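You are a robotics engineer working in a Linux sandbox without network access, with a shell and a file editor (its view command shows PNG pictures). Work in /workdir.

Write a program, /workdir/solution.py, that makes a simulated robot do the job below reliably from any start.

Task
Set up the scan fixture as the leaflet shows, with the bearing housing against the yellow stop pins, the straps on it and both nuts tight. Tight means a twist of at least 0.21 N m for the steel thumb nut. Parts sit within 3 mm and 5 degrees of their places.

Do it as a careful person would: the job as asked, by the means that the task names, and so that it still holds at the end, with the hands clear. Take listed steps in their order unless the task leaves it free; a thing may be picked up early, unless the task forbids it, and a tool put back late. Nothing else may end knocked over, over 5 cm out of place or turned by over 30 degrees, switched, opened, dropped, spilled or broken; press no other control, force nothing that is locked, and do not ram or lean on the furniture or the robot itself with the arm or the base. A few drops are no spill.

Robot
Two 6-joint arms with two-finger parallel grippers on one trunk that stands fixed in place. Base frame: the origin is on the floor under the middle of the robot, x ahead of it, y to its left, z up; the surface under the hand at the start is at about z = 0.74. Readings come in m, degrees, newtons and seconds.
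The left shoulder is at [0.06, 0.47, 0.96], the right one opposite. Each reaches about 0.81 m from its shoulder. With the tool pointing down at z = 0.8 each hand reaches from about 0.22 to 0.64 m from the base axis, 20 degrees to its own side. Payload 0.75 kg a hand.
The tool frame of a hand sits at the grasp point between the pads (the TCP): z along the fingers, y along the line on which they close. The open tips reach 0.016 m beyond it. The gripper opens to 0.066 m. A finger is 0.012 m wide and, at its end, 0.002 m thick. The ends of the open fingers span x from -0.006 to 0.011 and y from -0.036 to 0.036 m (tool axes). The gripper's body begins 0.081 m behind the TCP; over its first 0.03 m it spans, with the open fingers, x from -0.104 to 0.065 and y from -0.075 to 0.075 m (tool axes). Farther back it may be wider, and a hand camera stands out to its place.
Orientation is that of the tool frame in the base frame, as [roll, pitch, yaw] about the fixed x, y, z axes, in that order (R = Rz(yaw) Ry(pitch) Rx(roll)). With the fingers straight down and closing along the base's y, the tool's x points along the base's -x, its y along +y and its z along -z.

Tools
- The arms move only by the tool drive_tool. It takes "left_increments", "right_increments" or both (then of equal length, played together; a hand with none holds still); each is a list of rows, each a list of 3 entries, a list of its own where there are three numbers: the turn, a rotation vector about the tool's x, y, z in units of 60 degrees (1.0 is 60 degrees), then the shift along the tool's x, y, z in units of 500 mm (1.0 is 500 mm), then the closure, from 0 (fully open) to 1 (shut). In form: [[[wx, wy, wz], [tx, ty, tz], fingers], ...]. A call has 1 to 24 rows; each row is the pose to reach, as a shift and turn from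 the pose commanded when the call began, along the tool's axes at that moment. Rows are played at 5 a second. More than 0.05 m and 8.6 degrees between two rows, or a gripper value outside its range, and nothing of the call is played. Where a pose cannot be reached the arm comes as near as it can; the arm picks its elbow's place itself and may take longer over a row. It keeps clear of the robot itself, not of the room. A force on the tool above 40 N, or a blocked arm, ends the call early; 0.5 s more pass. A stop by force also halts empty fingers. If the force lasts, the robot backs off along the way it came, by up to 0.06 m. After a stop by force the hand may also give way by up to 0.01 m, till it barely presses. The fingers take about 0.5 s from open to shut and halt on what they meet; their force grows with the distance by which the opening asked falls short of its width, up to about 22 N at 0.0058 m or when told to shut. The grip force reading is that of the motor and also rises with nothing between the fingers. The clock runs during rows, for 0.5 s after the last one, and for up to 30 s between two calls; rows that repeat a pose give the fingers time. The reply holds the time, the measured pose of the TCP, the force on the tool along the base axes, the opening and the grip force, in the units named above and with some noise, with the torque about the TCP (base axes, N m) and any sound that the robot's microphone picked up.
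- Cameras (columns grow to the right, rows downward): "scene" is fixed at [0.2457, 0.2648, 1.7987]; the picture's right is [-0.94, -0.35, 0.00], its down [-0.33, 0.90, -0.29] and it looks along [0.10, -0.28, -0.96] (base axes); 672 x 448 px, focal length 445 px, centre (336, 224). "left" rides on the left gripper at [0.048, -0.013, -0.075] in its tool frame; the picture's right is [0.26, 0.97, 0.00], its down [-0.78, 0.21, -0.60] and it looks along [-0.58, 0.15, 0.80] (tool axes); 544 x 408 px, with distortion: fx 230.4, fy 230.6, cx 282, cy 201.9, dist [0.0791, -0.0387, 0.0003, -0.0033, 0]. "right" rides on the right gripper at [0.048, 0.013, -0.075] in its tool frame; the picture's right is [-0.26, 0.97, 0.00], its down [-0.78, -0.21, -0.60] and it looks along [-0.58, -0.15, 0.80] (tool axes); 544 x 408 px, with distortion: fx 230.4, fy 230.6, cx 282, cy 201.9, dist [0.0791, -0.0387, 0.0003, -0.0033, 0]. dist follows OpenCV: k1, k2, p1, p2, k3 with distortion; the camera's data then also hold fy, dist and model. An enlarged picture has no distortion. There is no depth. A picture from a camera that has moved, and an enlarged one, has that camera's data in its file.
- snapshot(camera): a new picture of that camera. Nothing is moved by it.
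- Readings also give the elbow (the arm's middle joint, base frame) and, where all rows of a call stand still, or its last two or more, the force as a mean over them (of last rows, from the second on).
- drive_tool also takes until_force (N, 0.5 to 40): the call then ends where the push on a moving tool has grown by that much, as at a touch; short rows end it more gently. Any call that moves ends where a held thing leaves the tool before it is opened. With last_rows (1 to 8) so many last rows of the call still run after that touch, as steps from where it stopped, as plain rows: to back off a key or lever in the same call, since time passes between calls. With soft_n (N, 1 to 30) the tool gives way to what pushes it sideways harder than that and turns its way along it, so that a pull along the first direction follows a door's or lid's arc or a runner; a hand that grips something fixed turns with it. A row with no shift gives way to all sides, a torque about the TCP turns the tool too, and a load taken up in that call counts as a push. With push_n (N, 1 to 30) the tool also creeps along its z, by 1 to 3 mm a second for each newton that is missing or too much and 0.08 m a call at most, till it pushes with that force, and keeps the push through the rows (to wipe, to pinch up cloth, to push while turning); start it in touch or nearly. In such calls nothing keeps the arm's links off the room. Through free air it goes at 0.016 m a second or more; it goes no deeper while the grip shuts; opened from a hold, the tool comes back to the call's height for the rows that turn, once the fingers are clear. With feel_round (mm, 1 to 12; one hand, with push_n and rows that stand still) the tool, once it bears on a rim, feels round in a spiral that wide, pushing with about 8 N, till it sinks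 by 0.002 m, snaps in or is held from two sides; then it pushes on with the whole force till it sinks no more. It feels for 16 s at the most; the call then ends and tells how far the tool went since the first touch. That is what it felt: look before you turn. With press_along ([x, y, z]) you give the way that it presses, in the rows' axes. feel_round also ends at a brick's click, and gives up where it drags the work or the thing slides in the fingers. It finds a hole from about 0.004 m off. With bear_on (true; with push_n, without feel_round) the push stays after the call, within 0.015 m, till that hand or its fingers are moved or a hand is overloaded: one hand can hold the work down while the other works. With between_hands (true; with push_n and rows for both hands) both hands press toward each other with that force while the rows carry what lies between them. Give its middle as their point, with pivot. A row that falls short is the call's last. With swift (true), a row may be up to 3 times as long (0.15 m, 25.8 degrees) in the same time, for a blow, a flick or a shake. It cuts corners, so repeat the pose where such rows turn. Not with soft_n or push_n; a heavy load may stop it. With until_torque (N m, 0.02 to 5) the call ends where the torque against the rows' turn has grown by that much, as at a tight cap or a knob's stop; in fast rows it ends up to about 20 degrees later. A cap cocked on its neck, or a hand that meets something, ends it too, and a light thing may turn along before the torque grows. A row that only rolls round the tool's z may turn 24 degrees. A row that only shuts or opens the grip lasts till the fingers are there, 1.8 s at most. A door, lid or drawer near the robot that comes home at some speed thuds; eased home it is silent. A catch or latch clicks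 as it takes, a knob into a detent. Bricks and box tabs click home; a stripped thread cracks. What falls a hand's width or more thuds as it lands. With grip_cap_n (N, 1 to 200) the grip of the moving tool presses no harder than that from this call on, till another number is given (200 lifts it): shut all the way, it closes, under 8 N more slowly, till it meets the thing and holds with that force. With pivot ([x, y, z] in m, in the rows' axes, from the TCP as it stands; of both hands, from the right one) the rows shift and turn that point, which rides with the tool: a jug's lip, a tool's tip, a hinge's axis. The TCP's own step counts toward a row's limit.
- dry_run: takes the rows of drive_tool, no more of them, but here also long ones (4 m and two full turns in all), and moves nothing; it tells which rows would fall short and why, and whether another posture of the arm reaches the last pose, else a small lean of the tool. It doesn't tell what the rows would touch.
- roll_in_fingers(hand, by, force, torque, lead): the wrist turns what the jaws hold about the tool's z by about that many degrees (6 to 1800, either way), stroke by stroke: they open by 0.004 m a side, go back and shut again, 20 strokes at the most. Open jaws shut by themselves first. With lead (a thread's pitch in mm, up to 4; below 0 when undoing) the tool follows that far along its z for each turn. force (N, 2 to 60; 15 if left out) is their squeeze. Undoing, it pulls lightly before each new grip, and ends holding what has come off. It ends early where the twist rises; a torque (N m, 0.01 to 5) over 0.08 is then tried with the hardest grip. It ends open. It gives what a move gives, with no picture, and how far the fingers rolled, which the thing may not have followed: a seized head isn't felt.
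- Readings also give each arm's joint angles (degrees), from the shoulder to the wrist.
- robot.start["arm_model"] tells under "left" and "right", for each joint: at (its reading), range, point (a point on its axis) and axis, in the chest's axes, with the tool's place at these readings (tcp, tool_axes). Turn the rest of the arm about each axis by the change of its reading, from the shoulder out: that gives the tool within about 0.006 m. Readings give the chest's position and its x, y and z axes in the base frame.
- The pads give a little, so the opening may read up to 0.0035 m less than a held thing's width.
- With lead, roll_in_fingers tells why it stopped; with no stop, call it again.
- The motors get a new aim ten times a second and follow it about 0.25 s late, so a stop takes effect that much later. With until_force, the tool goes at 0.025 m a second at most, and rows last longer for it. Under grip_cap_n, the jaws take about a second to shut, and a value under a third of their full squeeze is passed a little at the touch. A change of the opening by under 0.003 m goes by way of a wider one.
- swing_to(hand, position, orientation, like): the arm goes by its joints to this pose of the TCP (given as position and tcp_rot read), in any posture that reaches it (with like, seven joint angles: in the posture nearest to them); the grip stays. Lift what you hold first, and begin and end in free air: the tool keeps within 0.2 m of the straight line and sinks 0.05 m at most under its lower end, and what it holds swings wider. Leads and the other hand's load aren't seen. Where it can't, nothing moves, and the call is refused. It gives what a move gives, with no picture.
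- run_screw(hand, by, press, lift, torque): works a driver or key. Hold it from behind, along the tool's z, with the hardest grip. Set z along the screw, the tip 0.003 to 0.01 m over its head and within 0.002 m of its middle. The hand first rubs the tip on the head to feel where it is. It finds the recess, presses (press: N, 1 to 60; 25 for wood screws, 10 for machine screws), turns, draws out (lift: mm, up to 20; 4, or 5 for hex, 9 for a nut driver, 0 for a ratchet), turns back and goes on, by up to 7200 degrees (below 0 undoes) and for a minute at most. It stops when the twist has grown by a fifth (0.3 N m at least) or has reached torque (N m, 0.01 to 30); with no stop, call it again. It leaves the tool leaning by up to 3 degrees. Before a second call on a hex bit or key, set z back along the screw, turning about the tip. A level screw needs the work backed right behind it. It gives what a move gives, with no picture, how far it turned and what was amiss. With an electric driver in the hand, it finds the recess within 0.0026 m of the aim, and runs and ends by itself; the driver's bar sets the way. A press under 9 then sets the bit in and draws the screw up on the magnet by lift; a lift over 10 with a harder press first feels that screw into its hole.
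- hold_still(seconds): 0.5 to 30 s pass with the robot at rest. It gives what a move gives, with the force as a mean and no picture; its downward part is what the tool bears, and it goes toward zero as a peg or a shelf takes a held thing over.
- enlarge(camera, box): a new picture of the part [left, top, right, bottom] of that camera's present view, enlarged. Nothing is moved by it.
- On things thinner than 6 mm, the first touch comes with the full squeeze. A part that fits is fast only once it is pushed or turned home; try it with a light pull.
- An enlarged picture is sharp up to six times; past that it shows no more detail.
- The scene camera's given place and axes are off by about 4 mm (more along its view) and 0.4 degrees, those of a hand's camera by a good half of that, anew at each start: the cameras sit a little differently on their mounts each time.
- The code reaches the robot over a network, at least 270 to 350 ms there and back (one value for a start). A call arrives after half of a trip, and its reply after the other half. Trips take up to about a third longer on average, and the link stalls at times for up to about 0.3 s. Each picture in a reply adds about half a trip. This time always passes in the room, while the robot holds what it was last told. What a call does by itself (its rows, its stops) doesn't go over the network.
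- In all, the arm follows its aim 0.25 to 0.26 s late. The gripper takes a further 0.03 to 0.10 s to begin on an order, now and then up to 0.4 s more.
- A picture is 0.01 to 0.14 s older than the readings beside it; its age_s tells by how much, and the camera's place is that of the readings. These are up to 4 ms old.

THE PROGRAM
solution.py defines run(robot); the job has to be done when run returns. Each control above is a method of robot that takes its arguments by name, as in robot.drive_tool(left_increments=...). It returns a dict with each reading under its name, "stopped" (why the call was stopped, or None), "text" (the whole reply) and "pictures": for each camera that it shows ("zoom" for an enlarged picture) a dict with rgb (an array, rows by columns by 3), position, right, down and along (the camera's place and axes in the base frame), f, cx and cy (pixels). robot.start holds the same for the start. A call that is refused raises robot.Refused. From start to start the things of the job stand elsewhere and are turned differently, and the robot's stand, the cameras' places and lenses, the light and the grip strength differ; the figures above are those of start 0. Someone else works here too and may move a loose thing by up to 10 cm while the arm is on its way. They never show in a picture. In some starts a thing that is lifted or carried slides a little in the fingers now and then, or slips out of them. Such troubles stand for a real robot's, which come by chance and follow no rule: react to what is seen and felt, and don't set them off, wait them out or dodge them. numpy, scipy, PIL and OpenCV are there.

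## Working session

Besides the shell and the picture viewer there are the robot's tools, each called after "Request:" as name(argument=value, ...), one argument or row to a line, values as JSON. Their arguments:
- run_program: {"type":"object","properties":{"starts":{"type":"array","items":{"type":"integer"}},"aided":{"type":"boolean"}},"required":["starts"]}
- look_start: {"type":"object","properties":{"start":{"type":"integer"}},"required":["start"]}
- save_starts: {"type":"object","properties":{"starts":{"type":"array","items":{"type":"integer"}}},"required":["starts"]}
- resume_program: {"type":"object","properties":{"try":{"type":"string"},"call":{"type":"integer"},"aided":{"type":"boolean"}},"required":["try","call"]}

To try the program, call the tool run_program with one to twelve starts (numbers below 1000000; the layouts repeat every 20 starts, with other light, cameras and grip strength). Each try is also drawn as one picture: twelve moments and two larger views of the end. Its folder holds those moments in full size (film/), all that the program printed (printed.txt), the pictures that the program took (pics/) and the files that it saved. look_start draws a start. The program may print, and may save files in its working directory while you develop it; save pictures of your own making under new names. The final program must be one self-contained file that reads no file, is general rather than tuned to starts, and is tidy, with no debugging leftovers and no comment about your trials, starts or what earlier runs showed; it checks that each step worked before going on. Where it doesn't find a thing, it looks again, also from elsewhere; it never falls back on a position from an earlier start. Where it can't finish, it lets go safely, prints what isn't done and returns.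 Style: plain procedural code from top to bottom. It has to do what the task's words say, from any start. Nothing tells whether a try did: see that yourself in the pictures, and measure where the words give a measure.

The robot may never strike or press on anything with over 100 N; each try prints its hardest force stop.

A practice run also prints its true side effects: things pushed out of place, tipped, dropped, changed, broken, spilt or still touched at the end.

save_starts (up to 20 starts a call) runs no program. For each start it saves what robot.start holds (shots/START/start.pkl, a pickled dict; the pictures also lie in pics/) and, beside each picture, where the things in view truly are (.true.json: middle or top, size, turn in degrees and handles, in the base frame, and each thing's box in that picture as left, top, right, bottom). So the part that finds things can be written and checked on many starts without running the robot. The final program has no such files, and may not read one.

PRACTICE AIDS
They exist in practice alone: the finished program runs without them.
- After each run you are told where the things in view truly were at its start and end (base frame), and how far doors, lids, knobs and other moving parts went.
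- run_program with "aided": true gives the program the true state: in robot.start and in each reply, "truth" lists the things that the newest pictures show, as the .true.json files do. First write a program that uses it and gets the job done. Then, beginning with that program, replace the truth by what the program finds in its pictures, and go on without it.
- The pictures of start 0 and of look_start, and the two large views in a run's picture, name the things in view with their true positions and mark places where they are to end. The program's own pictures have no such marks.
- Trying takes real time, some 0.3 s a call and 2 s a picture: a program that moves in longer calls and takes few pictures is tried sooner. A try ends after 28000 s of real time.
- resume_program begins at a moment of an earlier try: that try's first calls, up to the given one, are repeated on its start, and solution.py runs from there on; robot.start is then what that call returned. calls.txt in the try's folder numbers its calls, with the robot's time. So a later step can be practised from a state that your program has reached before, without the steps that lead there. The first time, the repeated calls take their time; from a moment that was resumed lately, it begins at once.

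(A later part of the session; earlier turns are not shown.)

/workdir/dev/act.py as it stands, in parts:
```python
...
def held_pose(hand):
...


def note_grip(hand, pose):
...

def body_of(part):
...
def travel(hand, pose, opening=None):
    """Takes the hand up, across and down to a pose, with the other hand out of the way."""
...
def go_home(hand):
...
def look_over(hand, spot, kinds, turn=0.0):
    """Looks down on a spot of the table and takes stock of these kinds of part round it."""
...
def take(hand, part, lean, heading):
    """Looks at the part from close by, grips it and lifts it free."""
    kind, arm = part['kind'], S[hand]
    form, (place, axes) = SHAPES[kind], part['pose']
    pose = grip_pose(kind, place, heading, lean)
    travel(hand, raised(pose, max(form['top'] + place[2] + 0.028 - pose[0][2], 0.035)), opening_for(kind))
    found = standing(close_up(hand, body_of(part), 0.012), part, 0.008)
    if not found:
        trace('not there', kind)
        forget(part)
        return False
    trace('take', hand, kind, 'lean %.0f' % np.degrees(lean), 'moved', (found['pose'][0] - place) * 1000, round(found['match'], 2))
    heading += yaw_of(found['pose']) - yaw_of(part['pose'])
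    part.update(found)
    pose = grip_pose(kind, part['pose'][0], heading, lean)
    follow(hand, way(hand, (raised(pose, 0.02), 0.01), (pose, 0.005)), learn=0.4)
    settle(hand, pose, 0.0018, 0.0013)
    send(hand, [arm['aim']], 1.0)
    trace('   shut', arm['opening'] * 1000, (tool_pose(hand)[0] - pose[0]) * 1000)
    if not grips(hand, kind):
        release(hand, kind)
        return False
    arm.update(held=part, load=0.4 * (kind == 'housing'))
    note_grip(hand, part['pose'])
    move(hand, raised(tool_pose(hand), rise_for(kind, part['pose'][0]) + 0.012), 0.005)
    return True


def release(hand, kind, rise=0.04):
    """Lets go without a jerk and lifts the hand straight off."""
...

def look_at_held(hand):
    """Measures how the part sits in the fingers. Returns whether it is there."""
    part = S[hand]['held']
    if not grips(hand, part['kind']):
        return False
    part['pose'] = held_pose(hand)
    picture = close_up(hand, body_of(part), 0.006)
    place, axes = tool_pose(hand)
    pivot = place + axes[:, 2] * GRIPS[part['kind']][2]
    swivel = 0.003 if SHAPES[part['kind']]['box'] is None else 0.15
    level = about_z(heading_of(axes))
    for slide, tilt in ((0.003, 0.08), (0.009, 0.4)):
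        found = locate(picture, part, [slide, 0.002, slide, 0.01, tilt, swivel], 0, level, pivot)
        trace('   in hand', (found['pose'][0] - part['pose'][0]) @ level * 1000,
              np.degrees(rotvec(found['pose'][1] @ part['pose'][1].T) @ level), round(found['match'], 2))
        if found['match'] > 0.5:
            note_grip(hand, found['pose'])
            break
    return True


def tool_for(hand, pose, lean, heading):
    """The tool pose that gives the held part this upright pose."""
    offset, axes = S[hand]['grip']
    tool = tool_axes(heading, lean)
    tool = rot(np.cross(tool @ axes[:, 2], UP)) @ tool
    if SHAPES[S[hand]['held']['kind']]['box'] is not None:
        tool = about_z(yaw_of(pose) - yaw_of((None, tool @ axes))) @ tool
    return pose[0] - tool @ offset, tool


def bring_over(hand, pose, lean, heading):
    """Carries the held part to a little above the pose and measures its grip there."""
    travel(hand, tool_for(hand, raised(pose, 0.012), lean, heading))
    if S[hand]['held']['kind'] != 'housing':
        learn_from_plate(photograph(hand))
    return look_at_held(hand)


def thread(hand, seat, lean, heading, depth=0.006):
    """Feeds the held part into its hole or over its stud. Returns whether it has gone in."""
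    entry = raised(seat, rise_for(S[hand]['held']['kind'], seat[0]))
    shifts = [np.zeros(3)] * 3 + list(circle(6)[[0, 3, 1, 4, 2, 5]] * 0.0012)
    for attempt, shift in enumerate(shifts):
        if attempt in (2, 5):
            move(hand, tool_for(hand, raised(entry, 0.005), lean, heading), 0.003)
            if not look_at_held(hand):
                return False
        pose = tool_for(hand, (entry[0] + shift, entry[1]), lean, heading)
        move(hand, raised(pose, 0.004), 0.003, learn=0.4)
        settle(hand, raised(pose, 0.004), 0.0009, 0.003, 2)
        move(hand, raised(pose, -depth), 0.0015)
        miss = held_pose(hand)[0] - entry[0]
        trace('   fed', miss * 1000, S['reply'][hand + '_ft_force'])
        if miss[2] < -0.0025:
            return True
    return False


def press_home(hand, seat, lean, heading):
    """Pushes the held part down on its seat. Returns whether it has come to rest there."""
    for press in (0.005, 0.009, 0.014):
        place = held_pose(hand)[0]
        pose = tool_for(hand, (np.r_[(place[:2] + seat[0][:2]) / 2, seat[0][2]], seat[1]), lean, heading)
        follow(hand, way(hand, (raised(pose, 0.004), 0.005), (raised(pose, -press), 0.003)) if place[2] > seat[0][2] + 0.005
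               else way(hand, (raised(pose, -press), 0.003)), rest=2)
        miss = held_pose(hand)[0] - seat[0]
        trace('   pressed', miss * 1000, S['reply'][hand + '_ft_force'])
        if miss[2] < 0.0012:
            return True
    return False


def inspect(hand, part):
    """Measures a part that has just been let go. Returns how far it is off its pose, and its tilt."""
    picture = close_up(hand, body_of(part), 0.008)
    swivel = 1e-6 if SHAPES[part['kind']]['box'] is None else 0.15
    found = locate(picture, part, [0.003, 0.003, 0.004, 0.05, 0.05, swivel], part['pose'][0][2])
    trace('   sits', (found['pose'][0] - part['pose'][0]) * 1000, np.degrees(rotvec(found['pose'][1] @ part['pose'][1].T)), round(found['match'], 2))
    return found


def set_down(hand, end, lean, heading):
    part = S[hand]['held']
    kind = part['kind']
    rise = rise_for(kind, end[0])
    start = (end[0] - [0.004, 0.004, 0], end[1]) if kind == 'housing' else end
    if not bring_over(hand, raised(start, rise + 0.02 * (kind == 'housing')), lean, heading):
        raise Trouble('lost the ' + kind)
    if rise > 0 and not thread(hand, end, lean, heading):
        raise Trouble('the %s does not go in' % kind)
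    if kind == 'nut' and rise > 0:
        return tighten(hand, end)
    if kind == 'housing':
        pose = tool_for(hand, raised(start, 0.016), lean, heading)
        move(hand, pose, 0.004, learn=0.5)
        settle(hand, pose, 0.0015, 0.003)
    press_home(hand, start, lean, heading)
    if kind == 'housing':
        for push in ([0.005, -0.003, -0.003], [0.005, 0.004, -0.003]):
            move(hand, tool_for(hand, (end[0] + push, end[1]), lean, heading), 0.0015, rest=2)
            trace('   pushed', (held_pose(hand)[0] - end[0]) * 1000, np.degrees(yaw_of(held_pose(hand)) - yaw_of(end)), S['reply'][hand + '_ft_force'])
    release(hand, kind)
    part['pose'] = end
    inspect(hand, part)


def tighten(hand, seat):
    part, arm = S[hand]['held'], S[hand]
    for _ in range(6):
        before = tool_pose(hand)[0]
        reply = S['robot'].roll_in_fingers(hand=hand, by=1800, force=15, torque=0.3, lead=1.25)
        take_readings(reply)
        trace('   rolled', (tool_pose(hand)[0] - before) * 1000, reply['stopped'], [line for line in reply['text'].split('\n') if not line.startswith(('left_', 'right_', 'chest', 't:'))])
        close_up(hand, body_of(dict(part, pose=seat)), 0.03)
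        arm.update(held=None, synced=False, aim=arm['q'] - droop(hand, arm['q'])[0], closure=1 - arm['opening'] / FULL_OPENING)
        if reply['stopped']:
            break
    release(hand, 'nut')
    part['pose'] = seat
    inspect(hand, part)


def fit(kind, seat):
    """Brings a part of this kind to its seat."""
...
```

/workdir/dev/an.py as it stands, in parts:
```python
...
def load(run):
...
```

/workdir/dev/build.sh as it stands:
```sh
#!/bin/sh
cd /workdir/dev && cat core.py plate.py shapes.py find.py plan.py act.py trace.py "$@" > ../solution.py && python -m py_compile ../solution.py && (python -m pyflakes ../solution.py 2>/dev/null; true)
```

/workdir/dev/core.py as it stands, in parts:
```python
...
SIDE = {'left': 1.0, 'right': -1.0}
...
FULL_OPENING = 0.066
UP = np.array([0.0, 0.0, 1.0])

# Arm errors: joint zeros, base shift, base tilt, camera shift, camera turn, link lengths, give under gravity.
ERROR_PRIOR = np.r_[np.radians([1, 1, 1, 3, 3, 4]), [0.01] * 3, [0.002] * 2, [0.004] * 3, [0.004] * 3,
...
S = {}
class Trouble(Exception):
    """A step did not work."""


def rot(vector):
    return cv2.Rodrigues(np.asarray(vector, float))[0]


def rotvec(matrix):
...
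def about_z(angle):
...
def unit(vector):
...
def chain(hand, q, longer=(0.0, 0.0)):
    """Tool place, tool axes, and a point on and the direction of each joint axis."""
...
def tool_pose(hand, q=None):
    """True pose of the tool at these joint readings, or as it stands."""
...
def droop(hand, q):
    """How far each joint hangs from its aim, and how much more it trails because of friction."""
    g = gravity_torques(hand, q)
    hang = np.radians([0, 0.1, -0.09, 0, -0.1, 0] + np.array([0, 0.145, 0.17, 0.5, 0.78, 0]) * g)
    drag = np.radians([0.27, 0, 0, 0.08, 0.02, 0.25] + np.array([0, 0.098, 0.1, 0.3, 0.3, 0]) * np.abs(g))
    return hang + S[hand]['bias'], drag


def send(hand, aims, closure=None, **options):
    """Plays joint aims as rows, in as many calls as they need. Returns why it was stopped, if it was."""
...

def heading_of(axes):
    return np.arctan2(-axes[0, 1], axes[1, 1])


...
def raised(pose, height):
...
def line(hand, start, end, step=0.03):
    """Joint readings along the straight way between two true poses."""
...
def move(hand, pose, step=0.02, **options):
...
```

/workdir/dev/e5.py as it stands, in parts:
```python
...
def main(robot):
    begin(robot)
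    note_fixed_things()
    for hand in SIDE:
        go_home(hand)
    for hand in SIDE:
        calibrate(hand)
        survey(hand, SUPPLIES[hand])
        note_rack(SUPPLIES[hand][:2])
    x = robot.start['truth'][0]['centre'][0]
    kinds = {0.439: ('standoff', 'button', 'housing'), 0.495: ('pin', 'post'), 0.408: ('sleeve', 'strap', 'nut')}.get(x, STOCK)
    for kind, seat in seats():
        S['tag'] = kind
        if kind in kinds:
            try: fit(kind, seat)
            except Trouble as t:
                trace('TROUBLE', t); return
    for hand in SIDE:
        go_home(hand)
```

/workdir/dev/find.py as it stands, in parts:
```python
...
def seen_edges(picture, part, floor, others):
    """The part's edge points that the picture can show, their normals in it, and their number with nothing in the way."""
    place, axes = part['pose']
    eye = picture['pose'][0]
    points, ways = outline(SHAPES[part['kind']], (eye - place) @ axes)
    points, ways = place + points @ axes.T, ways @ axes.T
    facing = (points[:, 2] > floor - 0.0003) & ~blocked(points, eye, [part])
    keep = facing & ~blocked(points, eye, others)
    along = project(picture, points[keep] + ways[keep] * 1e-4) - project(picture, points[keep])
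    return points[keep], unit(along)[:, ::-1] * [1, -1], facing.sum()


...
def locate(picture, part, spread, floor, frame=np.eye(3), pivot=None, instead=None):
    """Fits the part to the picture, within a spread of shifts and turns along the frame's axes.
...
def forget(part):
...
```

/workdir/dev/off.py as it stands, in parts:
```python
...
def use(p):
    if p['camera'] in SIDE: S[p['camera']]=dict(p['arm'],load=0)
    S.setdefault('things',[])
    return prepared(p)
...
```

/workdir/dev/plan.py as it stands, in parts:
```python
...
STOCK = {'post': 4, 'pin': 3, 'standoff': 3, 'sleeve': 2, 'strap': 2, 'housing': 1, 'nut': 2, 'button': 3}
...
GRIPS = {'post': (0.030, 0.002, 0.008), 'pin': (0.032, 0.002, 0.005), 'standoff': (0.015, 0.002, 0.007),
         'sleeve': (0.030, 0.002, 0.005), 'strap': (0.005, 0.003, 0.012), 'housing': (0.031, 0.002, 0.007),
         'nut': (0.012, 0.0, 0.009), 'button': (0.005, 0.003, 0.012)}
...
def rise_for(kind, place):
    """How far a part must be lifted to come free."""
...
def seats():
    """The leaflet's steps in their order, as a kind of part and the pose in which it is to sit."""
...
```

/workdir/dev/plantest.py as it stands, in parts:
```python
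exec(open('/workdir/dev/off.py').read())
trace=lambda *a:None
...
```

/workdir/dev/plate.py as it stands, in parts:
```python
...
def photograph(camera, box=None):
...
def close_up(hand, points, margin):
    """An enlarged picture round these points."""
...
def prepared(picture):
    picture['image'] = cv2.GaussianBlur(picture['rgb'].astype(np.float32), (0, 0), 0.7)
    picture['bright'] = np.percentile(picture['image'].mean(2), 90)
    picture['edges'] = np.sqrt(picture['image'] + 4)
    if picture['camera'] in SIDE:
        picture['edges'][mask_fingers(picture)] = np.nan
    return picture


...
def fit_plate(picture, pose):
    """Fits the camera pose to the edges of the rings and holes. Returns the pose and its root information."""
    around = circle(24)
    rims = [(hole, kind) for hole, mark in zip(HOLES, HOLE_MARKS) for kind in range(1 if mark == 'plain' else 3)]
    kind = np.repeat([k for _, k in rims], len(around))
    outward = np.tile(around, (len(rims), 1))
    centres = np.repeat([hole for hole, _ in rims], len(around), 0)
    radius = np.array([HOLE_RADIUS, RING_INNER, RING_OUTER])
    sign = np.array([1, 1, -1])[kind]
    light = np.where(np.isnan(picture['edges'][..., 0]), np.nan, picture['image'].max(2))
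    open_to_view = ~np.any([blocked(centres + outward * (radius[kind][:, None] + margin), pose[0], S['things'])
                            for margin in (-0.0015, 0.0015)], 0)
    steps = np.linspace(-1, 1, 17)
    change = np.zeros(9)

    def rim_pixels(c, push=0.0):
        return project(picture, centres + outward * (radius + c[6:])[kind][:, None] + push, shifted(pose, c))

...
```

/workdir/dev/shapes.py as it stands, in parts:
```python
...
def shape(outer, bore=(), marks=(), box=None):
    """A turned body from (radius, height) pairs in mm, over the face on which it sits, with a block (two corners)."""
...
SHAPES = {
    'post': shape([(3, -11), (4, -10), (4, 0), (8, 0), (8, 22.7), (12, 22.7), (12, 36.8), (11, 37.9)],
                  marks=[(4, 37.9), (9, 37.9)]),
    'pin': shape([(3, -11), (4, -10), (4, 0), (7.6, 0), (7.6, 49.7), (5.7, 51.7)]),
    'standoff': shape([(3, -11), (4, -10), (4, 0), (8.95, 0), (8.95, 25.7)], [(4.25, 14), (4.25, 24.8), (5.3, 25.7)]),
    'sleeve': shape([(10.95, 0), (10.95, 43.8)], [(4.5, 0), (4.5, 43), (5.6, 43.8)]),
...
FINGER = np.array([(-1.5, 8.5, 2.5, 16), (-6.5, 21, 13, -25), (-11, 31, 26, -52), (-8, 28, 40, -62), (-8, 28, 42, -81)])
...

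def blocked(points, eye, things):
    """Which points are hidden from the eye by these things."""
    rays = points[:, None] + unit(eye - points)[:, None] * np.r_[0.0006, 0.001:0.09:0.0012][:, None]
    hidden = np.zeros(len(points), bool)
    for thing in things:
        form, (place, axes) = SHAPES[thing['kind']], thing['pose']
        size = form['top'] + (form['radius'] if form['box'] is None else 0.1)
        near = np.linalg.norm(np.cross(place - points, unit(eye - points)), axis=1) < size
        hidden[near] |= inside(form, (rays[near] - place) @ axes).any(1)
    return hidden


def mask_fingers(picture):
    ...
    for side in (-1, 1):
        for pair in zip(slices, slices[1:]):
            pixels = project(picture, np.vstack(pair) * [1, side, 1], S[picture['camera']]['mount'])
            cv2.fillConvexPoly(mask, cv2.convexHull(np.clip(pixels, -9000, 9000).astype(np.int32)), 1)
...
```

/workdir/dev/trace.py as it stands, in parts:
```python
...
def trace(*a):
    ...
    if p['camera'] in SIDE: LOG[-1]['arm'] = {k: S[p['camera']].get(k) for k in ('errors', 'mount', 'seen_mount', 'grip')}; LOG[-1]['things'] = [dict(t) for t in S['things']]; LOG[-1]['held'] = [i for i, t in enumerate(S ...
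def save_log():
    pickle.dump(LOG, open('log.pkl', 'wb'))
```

View /tmp/t.png

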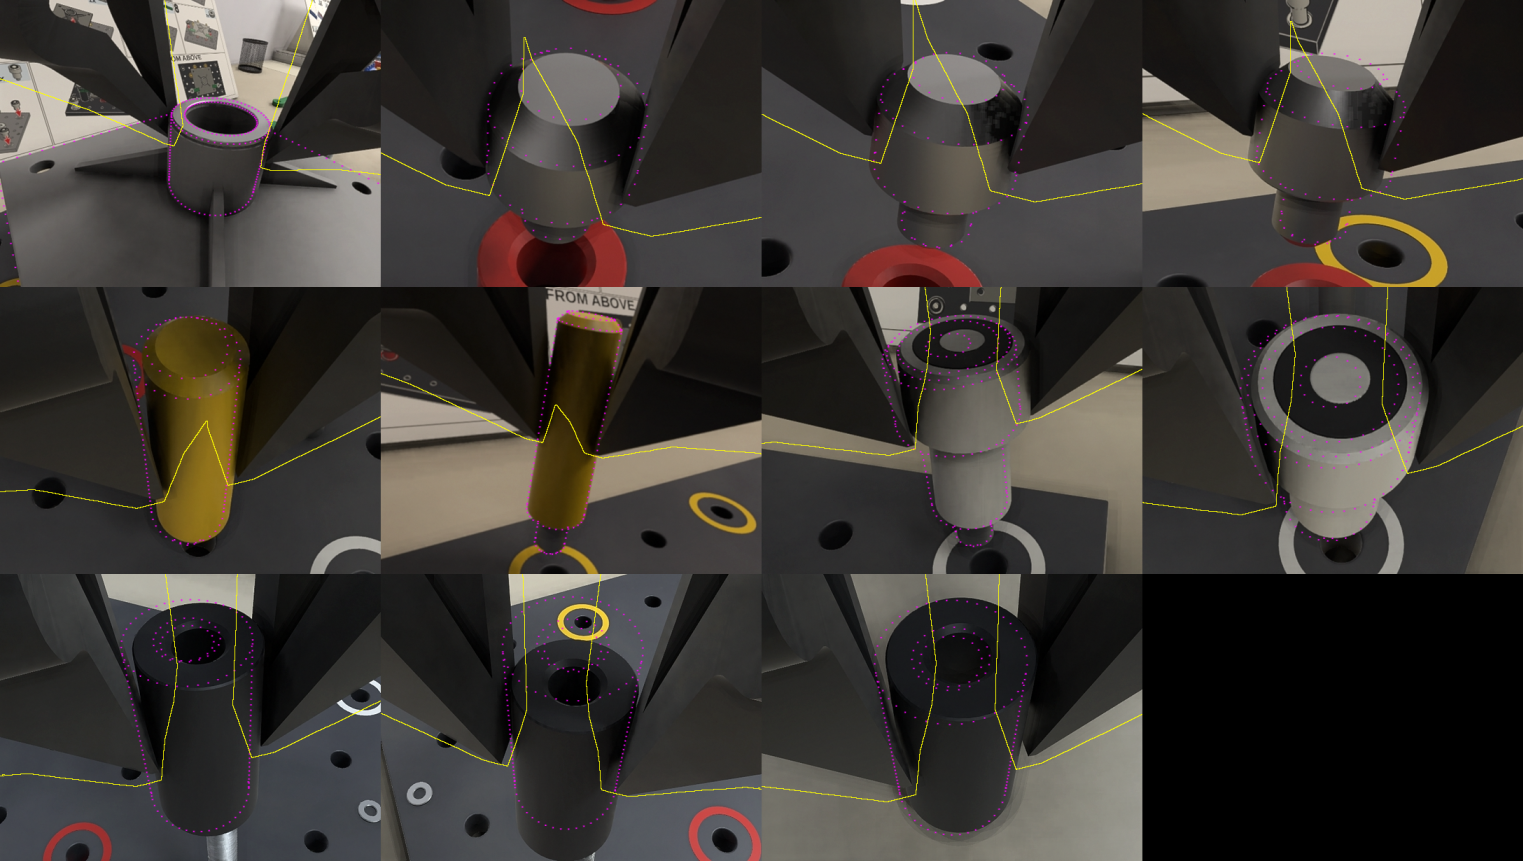

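View /workdir/runs/010_start2/film.png

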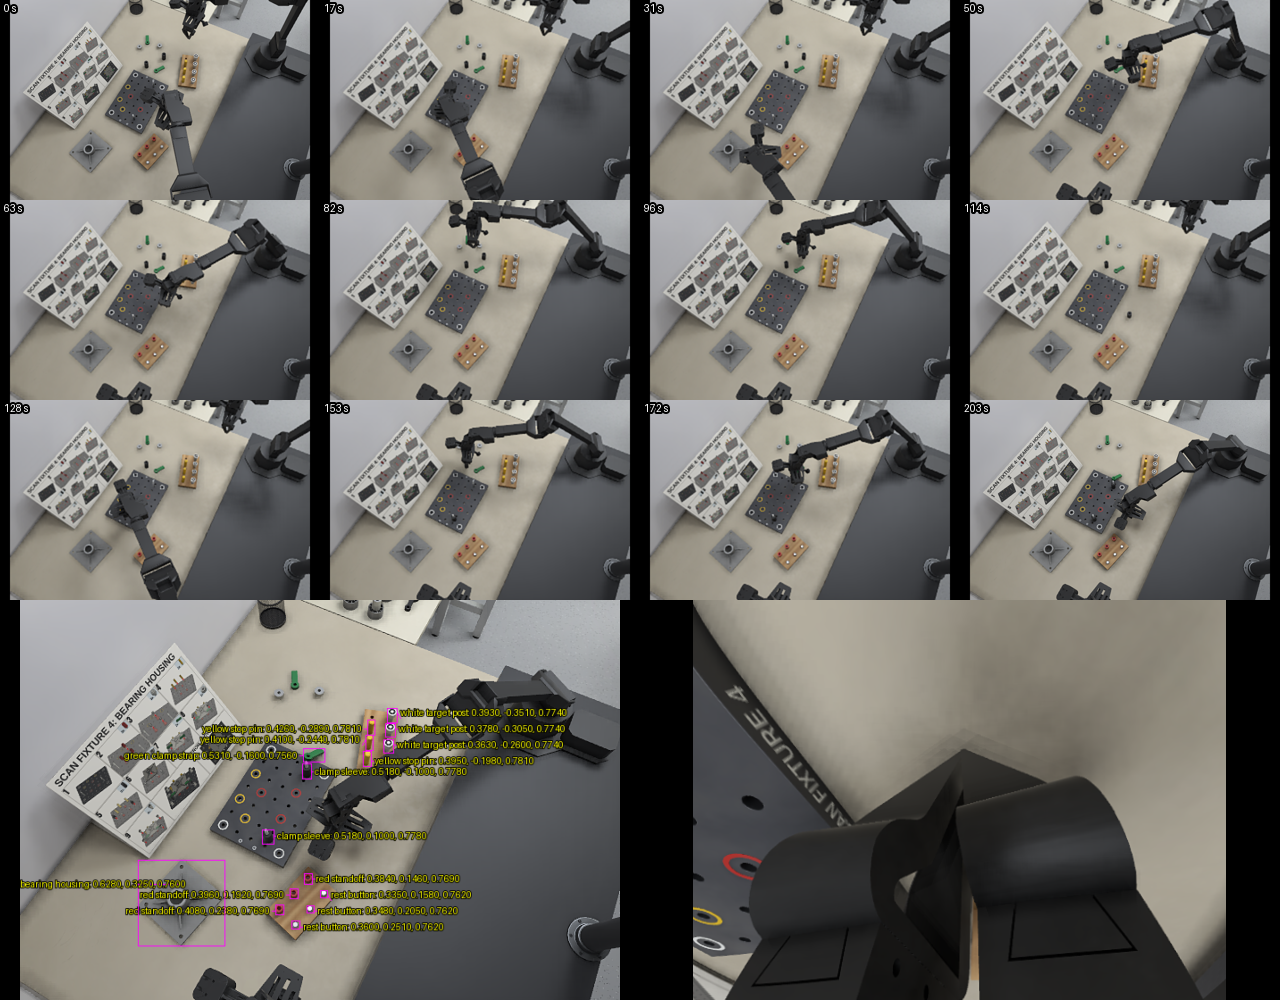

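```bash
cd /workdir && python - <<'E'
s=open('dev/core.py').read()
s=s.replace('''    """A step did not work."""
''','''    """A step did not work."""


class Dropped(Trouble):
    """The part has left the fingers."""
''')
s=s.replace("""    hang = np.radians([0, 0.1, -0.09, 0, -0.1, 0] + np.array([0, 0.145, 0.17, 0.5, 0.78, 0]) * g)
""","""    hang = np.radians([0, 0.1, -0.09, 0, -0.1, 0]) + SOFTNESS * g
""")
s=s.replace("UP = np.array([0.0, 0.0, 1.0])\n","UP = np.array([0.0, 0.0, 1.0])\nSOFTNESS = np.radians([0.2, 0.145, 0.17, 0.5, 0.78, 0.8])\n")
a=s.index("        if reply['stopped']:\n            trace"); b=s.index('def heading_of')
s=s[:a]+'''        trace_call(hand)
        if reply['stopped']:
            trace('stopped', hand, reply['stopped'])
            arm['aim'], arm['synced'] = arm['q'], False
        if arm['held'] and (arm['opening'] < 0.006 or 'left the tool' in (reply['stopped'] or '')):
            raise Dropped('the %s slipped out of the fingers' % arm['held']['kind'])
        if reply['stopped']:
            return reply['stopped']
    return None


def follow(hand, path, closure=None, rest=1, learn=0.0, force=None, **options):
    """Leads the joints along a path of readings, aiming past their droop and friction.

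    It ends with the friction slack, or pressing with the given force."""
    aims, last, push = [], S[hand]['q'], np.zeros(6)
    for q in path:
        hang, drag = droop(hand, q)
        push = np.clip(push + (q - last) / np.radians(0.12), -1, 1)
        aims.append(q - hang + push * drag)
        last = q
    if force is None:
        aims += [aims[-1]] * rest + [q - hang + 0.4 * push * drag]
    else:
        place, _, points, axes = chain(hand, q)
        aims += [aims[-1] + SOFTNESS * (np.cross(axes, place - points) @ force) * share for share in (0.3, 0.6, 1, 1)]
    stopped = send(hand, aims, closure, **options)
    if learn and not stopped:
        S[hand]['bias'] = np.clip(S[hand]['bias'] + learn * (S[hand]['q'] - q), -0.02, 0.02)
    return stopped


'''+s[b:]
open('dev/core.py','w').write(s)

s=open('dev/plate.py').read()
s=s.replace("0.7556","0.756")
s=s.replace("""    if picture['camera'] in SIDE:
        picture['edges'][mask_fingers(picture)] = np.nan
    return picture""","""    picture['fingers'] = mask_fingers(picture) if picture['camera'] in SIDE else np.zeros(picture['rgb'].shape[:2], bool)
    if picture['camera'] not in SIDE or not S[picture['camera']]['held']:
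        picture['edges'][picture['fingers']] = np.nan
    return picture""")
s=s.replace("np.where(np.isnan(picture['edges'][..., 0]), np.nan,","np.where(picture['fingers'], np.nan,")
open('dev/plate.py','w').write(s)

s=open('dev/shapes.py').read()
s=s.replace("S[picture['camera']]['mount'])","S[picture['camera']]['seen_mount'])")
s=s.replace('''    rays = points[:, None] + unit(eye - points)[:, None] * np.r_[0.0006, 0.001:0.09:0.0012][:, None]
    hidden''','''    rays = sight_lines(points, eye)
    hidden''')
s=s.replace('''def blocked(points, eye, things):''','''def sight_lines(points, eye):
    return points[:, None] + unit(eye - points)[:, None] * np.r_[0.0006, 0.001:0.09:0.0012][:, None]


def behind_fingers(picture, points, gap):
    """Which points of a held part the fingers hide."""
    offset, axes = S[picture['camera']]['seen_mount']
    local = offset + (points - picture['pose'][0]) @ picture['pose'][1] @ axes.T
    x, y, z = np.moveaxis(sight_lines(local, offset) * 1000, -1, 0)
    low, high, thick = (np.interp(-z, -FINGER[:, 3], FINGER[:, k]) for k in range(3))
    outward = np.abs(y) - gap * 500
    return ((-60 < z) & (z < 17.5) & (low - 1 < x) & (x < high + 1) & (-0.7 < outward) & (outward < thick + 1)).any(1)


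def blocked(points, eye, things):''')
open('dev/shapes.py','w').write(s)

s=open('dev/find.py').read()
s=s.replace("""    keep = facing & ~blocked(points, eye, others)
""","""    if picture['camera'] in SIDE and S[picture['camera']]['held']:
        facing &= ~behind_fingers(picture, points, 2 * SHAPES[part['kind']]['radius'])
    keep = facing & ~blocked(points, eye, others)
""")
open('dev/find.py','w').write(s)

s=open('dev/act.py').read()
s=s.replace("""    arm.update(held=part, load=0.4 * (kind == 'housing'))
    note_grip(hand, part['pose'])
    move(hand, raised(tool_pose(hand), rise_for(kind, part['pose'][0]) + 0.012), 0.005)
""","""    arm.update(held=part, load=0.4 * (kind == 'housing'))
    place, axes = tool_pose(hand)
    note_grip(hand, (part['pose'][0] - axes[:, 1] * ((part['pose'][0] - place) @ axes[:, 1]), part['pose'][1]))
    pose = raised((place, axes), rise_for(kind, part['pose'][0]) + 0.012)
    move(hand, pose, 0.005)
    trace('   lifted', (tool_pose(hand)[0] - pose[0]) * 1000, S['reply'][hand + '_ft_force'])
""")
a=s.index('def look_at_held('); b=s.index('def tool_for(')
s=s[:a]+'''def look_at_held(hand):
    """Measures how the part sits in the fingers, and from that where the fingers are before the camera."""
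    arm, part = S[hand], S[hand]['held']
    part['pose'] = held_pose(hand)
    picture = close_up(hand, body_of(part), 0.008)
    place, axes = tool_pose(hand)
    pivot = place + axes[:, 2] * GRIPS[part['kind']][2]
    swivel = 0.003 if SHAPES[part['kind']]['box'] is None else 0.15
    level = about_z(heading_of(axes))
    found = dict(part, match=0.3)
    for slide, tilt in ((0.003, 0.06), (0.012, 0.12), (0.012, 0.5)):
        fitted = locate(picture, part, [slide, 0.002, slide, 0.01, tilt, swivel], 0, level, pivot)
        trace('   in hand', (fitted['pose'][0] - part['pose'][0]) @ level * 1000,
              np.degrees(rotvec(fitted['pose'][1] @ part['pose'][1].T) @ level), round(fitted['match'], 2))
        if fitted['match'] > found['match'] + 0.08:
            found = fitted
        if found['match'] > 0.65:
            break
    if found['match'] > 0.6 and SHAPES[part['kind']]['box'] is None:
        aside = (found['pose'][0] + found['pose'][1][:, 2] * GRIPS[part['kind']][0] - place) @ axes[:, 1]
        arm['seen_mount'] = arm['seen_mount'][0] - [0, 0.6 * aside, 0], arm['seen_mount'][1]
    note_grip(hand, found['pose'])


'''+s[b:]
s=s.replace("""    return look_at_held(hand)
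""","""    look_at_held(hand)
""")
s=s.replace("""            if not look_at_held(hand):
                return False
""","""            look_at_held(hand)
""")
s=s.replace("""        move(hand, raised(pose, -depth), 0.0015)
""","""        move(hand, raised(pose, -0.003), 0.0012, force=-2 * UP)
""").replace("def thread(hand, seat, lean, heading, depth=0.006):","def thread(hand, seat, lean, heading):")
a=s.index('def press_home('); b=s.index('def inspect(')
s=s[:a]+'''def press_home(hand, seat, lean, heading, forces):
    """Pushes the held part down on its seat. Returns whether it has come to rest there."""
    for force in forces:
        pose = tool_for(hand, seat, lean, heading)
        move(hand, raised(pose, -0.0005), 0.004, force=-force * UP)
        miss = held_pose(hand)[0] - seat[0]
        trace('   pressed', miss * 1000, S['reply'][hand + '_ft_force'])
        if miss[2] < 0.0015:
            return True
    return False


'''+s[b:]
s=s.replace("""    if not bring_over(hand, raised(start, rise + 0.02 * (kind == 'housing')), lean, heading):
        raise Trouble('lost the ' + kind)
""","""    bring_over(hand, raised(start, rise + 0.02 * (kind == 'housing')), lean, heading)
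""")
s=s.replace("""    press_home(hand, start, lean, heading)
""","""    press_home(hand, start, lean, heading, (5, 10) if rise else (1.5, 3))
""")
s=s.replace("""        for push in ([0.005, -0.003, -0.003], [0.005, 0.004, -0.003]):
            move(hand, tool_for(hand, (end[0] + push, end[1]), lean, heading), 0.0015, rest=2)
""","""        for push, force in (([0.001, -0.003, -0.001], [2, 0, -1.5]), ([0.001, 0.001, -0.001], [4, 3, -1.5])):
            move(hand, tool_for(hand, (end[0] + push, end[1]), lean, heading), 0.001, force=force)
""")
s=s.replace("""    travel(hand, tool_for(hand, raised(pose, 0.012), lean, heading))
""","""    travel(hand, tool_for(hand, raised(pose, 0.018), lean, heading))
    trace('   over', (held_pose(hand)[0] - pose[0]) * 1000, S['reply'][hand + '_ft_force'])
""")
s=s.replace("""        before = tool_pose(hand)[0]
        reply""","""        before = tool_pose(hand)[0]
        arm['held'] = None
        reply""")
open('dev/act.py','w').write(s)

s=open('dev/trace.py').read()
s=s.replace("def save_log():\n","CALLS = []\ndef trace_call(h):\n    r = S['reply']; CALLS.append(dict(t=r['t'], hand=h, aim=S[h]['aim'], q=S[h]['q'], force=r[h + '_ft_force'], torque=r[h + '_wrist_torque'], load=S[h]['load'], bias=S[h]['bias'], opening=S[h]['opening']))\n    for line in r['text'].split('\\n'):\n        if 'sound' in line.lower() or 'heard' in line.lower(): trace('SOUND', line)\ndef save_log():\n    pickle.dump(CALLS, open('calls.pkl', 'wb'))\n")
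open('dev/trace.py','w').write(s)
s=open('dev/off.py').read().replace("dict(p['arm'],load=0)","dict(p['arm'],load=0,held=p['things'][p['held'][0]] if p.get('held') else None)")
open('dev/off.py','w').write(s)
s=open('dev/e5.py').read()
a=s.index("    x = robot"); 
s=s[:a]+'''    x = robot.start['truth'][0]['centre'][0] if 'truth' in robot.start else 0
    kinds = {0.439: ('sleeve', 'strap', 'nut'), 0.495: ('sleeve', 'strap', 'nut')}.get(x, STOCK)
    for kind, seat in seats():
        S['tag'] = kind
        if kind in kinds:
            try: fit(kind, seat)
            except Trouble as t:
                trace('TROUBLE', t)
                for h in SIDE:
                    if S[h]['held']:
                        part = S[h]['held']; trace('  at', held_pose(h)[0]); forget(part); release(h, kind); STOCK[kind] -= 1
                        S['tag'] = 'drop'; look_over(h, tool_pose(h)[0], []); photograph(h)
    for hand in SIDE:
        go_home(hand)
    print('\\n' * 40)
'''
open('dev/e5.py','w').write(s)
E
dev/build.sh e5.py
cat > /tmp/a.py <<'E'
exec(open('/workdir/dev/off.py').read())
for s in (0,1,2):
    L=load(f'010_start{s}')
    for i,p in enumerate(L):
        if not(p.get('held') and p.get('dist') is None): continue
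        use(p); part=p['things'][p['held'][0]]; S['things']=p['things']; h=p['camera']
        m=S[h]['mount']; axes=p['pose'][1]@m[1].T; place=p['pose'][0]-axes@m[0]
        pivot=place+axes[:,2]*GRIPS[part['kind']][2]; level=about_z(heading_of(axes)); out=''
        part['pose']=(part['pose'][0]-axes[:,1]*((part['pose'][0]-place)@axes[:,1]),part['pose'][1])
        for slide,tilt in ((0.003,0.06),(0.012,0.12),(0.012,0.5)):
            f=locate(p,part,[slide,0.002,slide,0.01,tilt,0.003 if part['kind']!='housing' else .15],0,level,pivot)
            out+=' | %s %5.1f %.2f'%(np.round((f['pose'][0]-part['pose'][0])@level*1000,1),np.degrees(rotvec(f['pose'][1]@part['pose'][1].T)@level)[1],f['match'])
        print(s,i,h[0],part['kind'][:5],out)
E
python /tmp/a.py
```

```text
0 28 l stand  | [-0.1 -0.1 -0.3]   0.7 0.94 | [-0.  -0.1 -0.3]   0.9 0.94 | [ 2.6  0.2 -2.2]   3.6 0.78
0 29 l stand  | [-0.7 -0.   0.4]   1.9 0.95 | [ 1.3  0.2 -0.9]   2.1 0.74 | [ 1.1  0.2 -0.8]   3.2 0.82
0 33 l stand  | [-0.3 -0.1 -0.2]   0.5 0.99 | [-0.2 -0.1 -0.3]   0.6 0.99 | [-0.2 -0.1 -0.3]   0.6 0.99
0 37 l stand  | [-0.2 -0.1 -0.4]   0.6 0.94 | [-0.2 -0.  -0.5]   0.7 0.93 | [-0.2 -0.  -0.5]   0.8 0.93
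0 41 l butto  | [-0.2  0.  -0.4]   0.1 1.00 | [-0.2  0.  -0.4]   0.1 0.98 | [-0.2  0.  -0.4]   0.1 0.98
0 45 l butto  | [ 0.1 -0.  -0.4]  -0.3 0.92 | [ 0.3  0.  -0.5]  -0.2 0.91 | [ 0.3  0.  -0.5]  -0.3 0.91
0 49 l butto  | [-0.3 -0.1 -0.5]  -0.0 0.96 | [-0.2 -0.1 -0.6]   0.0 0.96 | [-0.2 -0.1 -0.6]   0.0 0.96
0 52 l housi  | [ 0.2 -0.2  0.4]   0.4 0.71 | [-4.1 -0.2  2.2]   1.5 0.56 | [-4.4 -0.3  2.2]   1.7 0.47
1 28 r pin  | [-0.4 -1.4  0.4]  -0.2 0.89 | [-0.6 -1.3  1.1]  -0.4 0.91 | [-0.1 -1.3  0.2]  -5.1 0.65
1 32 l pin  | [ 0.8 -1.4 -0.3]  -0.5 0.92 | [ 1.5 -1.3 -0.9]  -0.6 0.94 | [ 1.6 -1.3 -0.9]  -0.6 0.93
1 36 r pin  | [ 0.5 -1.4  1.1]  -1.6 0.89 | [ 0.1 -1.2  2. ]  -2.1 0.91 | [ 0.1 -1.2  2.1]  -2.1 0.91
1 40 l pin  | [ 0.8 -1.3  0.9]   0.1 0.85 | [ 0.1 -1.3  1.8]  -0.4 0.76 | [ 0.6 -1.3  1.1]   1.3 0.95
1 44 r pin  | [ 0.6 -1.7  0.2]  -0.7 0.98 | [ 0.5 -1.7  0.3]  -1.1 0.97 | [-0.3 -1.7  0.4]   2.3 0.85
1 45 r pin  | [-1.4 -1.6  0.6]   1.6 0.98 | [-1.8 -1.5  1. ]   1.8 1.00 | [-1.8 -1.5  1. ]   2.1 1.00
1 49 r post  | [ 0.3 -1.6 -0.1]   0.1 0.89 | [ 0.4 -1.6 -0.1]   0.1 0.89 | [ 0.4 -1.6 -0.1]   0.1 0.89
1 53 l post  | [ 0.7 -1.1 -0.2]  -0.5 0.70 | [ 0.9 -1.  -0.4]  -0.3 0.72 | [ 0.9 -0.9 -0.5]   0.2 0.65
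1 57 r post  | [ 0.3 -1.7 -0.1]  -0.3 0.84 | [ 0.3 -1.7 -0.1]  -0.3 0.85 | [ 0.3 -1.7 -0.1]  -0.3 0.85
1 61 r post  | [-0.3 -1.7  0.1]   0.2 0.46 | [-2.1 -1.7  0.7]   1.8 0.51 | [-0.5 -0.5  0.1]   1.7 0.45
1 65 r post  | [ 0.3 -1.5 -0.3]  -0.0 0.92 | [ 0.3 -1.6 -0.4]  -0.0 0.92 | [ 0.3 -1.6 -0.4]  -0.0 0.92
2 31 r sleev  | [ 0.2 -1.2 -0.4]   0.6 0.86 | [ 0.2 -1.2 -0.4]   0.7 0.86 | [-0.  -1.1  0.4]  -0.1 0.91
2 35 l sleev  | [-0.9  1.3 -0.3]   0.0 0.21 | [ -2.9  -1.3 -10.2]   5.1 0.86 | [ -2.9  -1.3 -10.3]   5.2 0.86
2 39 r sleev  | [-1.3 -1.2 -0.6]   1.0 0.86 | [-1.4 -1.3 -0.5]   1.1 0.87 | [-1.4 -1.3 -0.5]   1.1 0.87
```

```bash
cd /workdir && wc -l dev/*.py && cat dev/build.sh
```

```text
  300 dev/act.py
    9 dev/an.py
  293 dev/core.py
   48 dev/e1.py
   61 dev/e2.py
   55 dev/e3.py
   31 dev/e4.py
   27 dev/e5.py
  181 dev/find.py
   42 dev/kin.py
   15 dev/off.py
  192 dev/plan.py
   23 dev/plantest.py
  228 dev/plate.py
   83 dev/plate0.py
  115 dev/shapes.py
   18 dev/trace.py
   25 dev/vis0.py
 1746 total
#!/bin/sh
cd /workdir/dev && cat core.py plate.py shapes.py find.py plan.py act.py trace.py "$@" > ../solution.py && python -m py_compile ../solution.py && (python -m pyflakes ../solution.py 2>/dev/null; true)
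```

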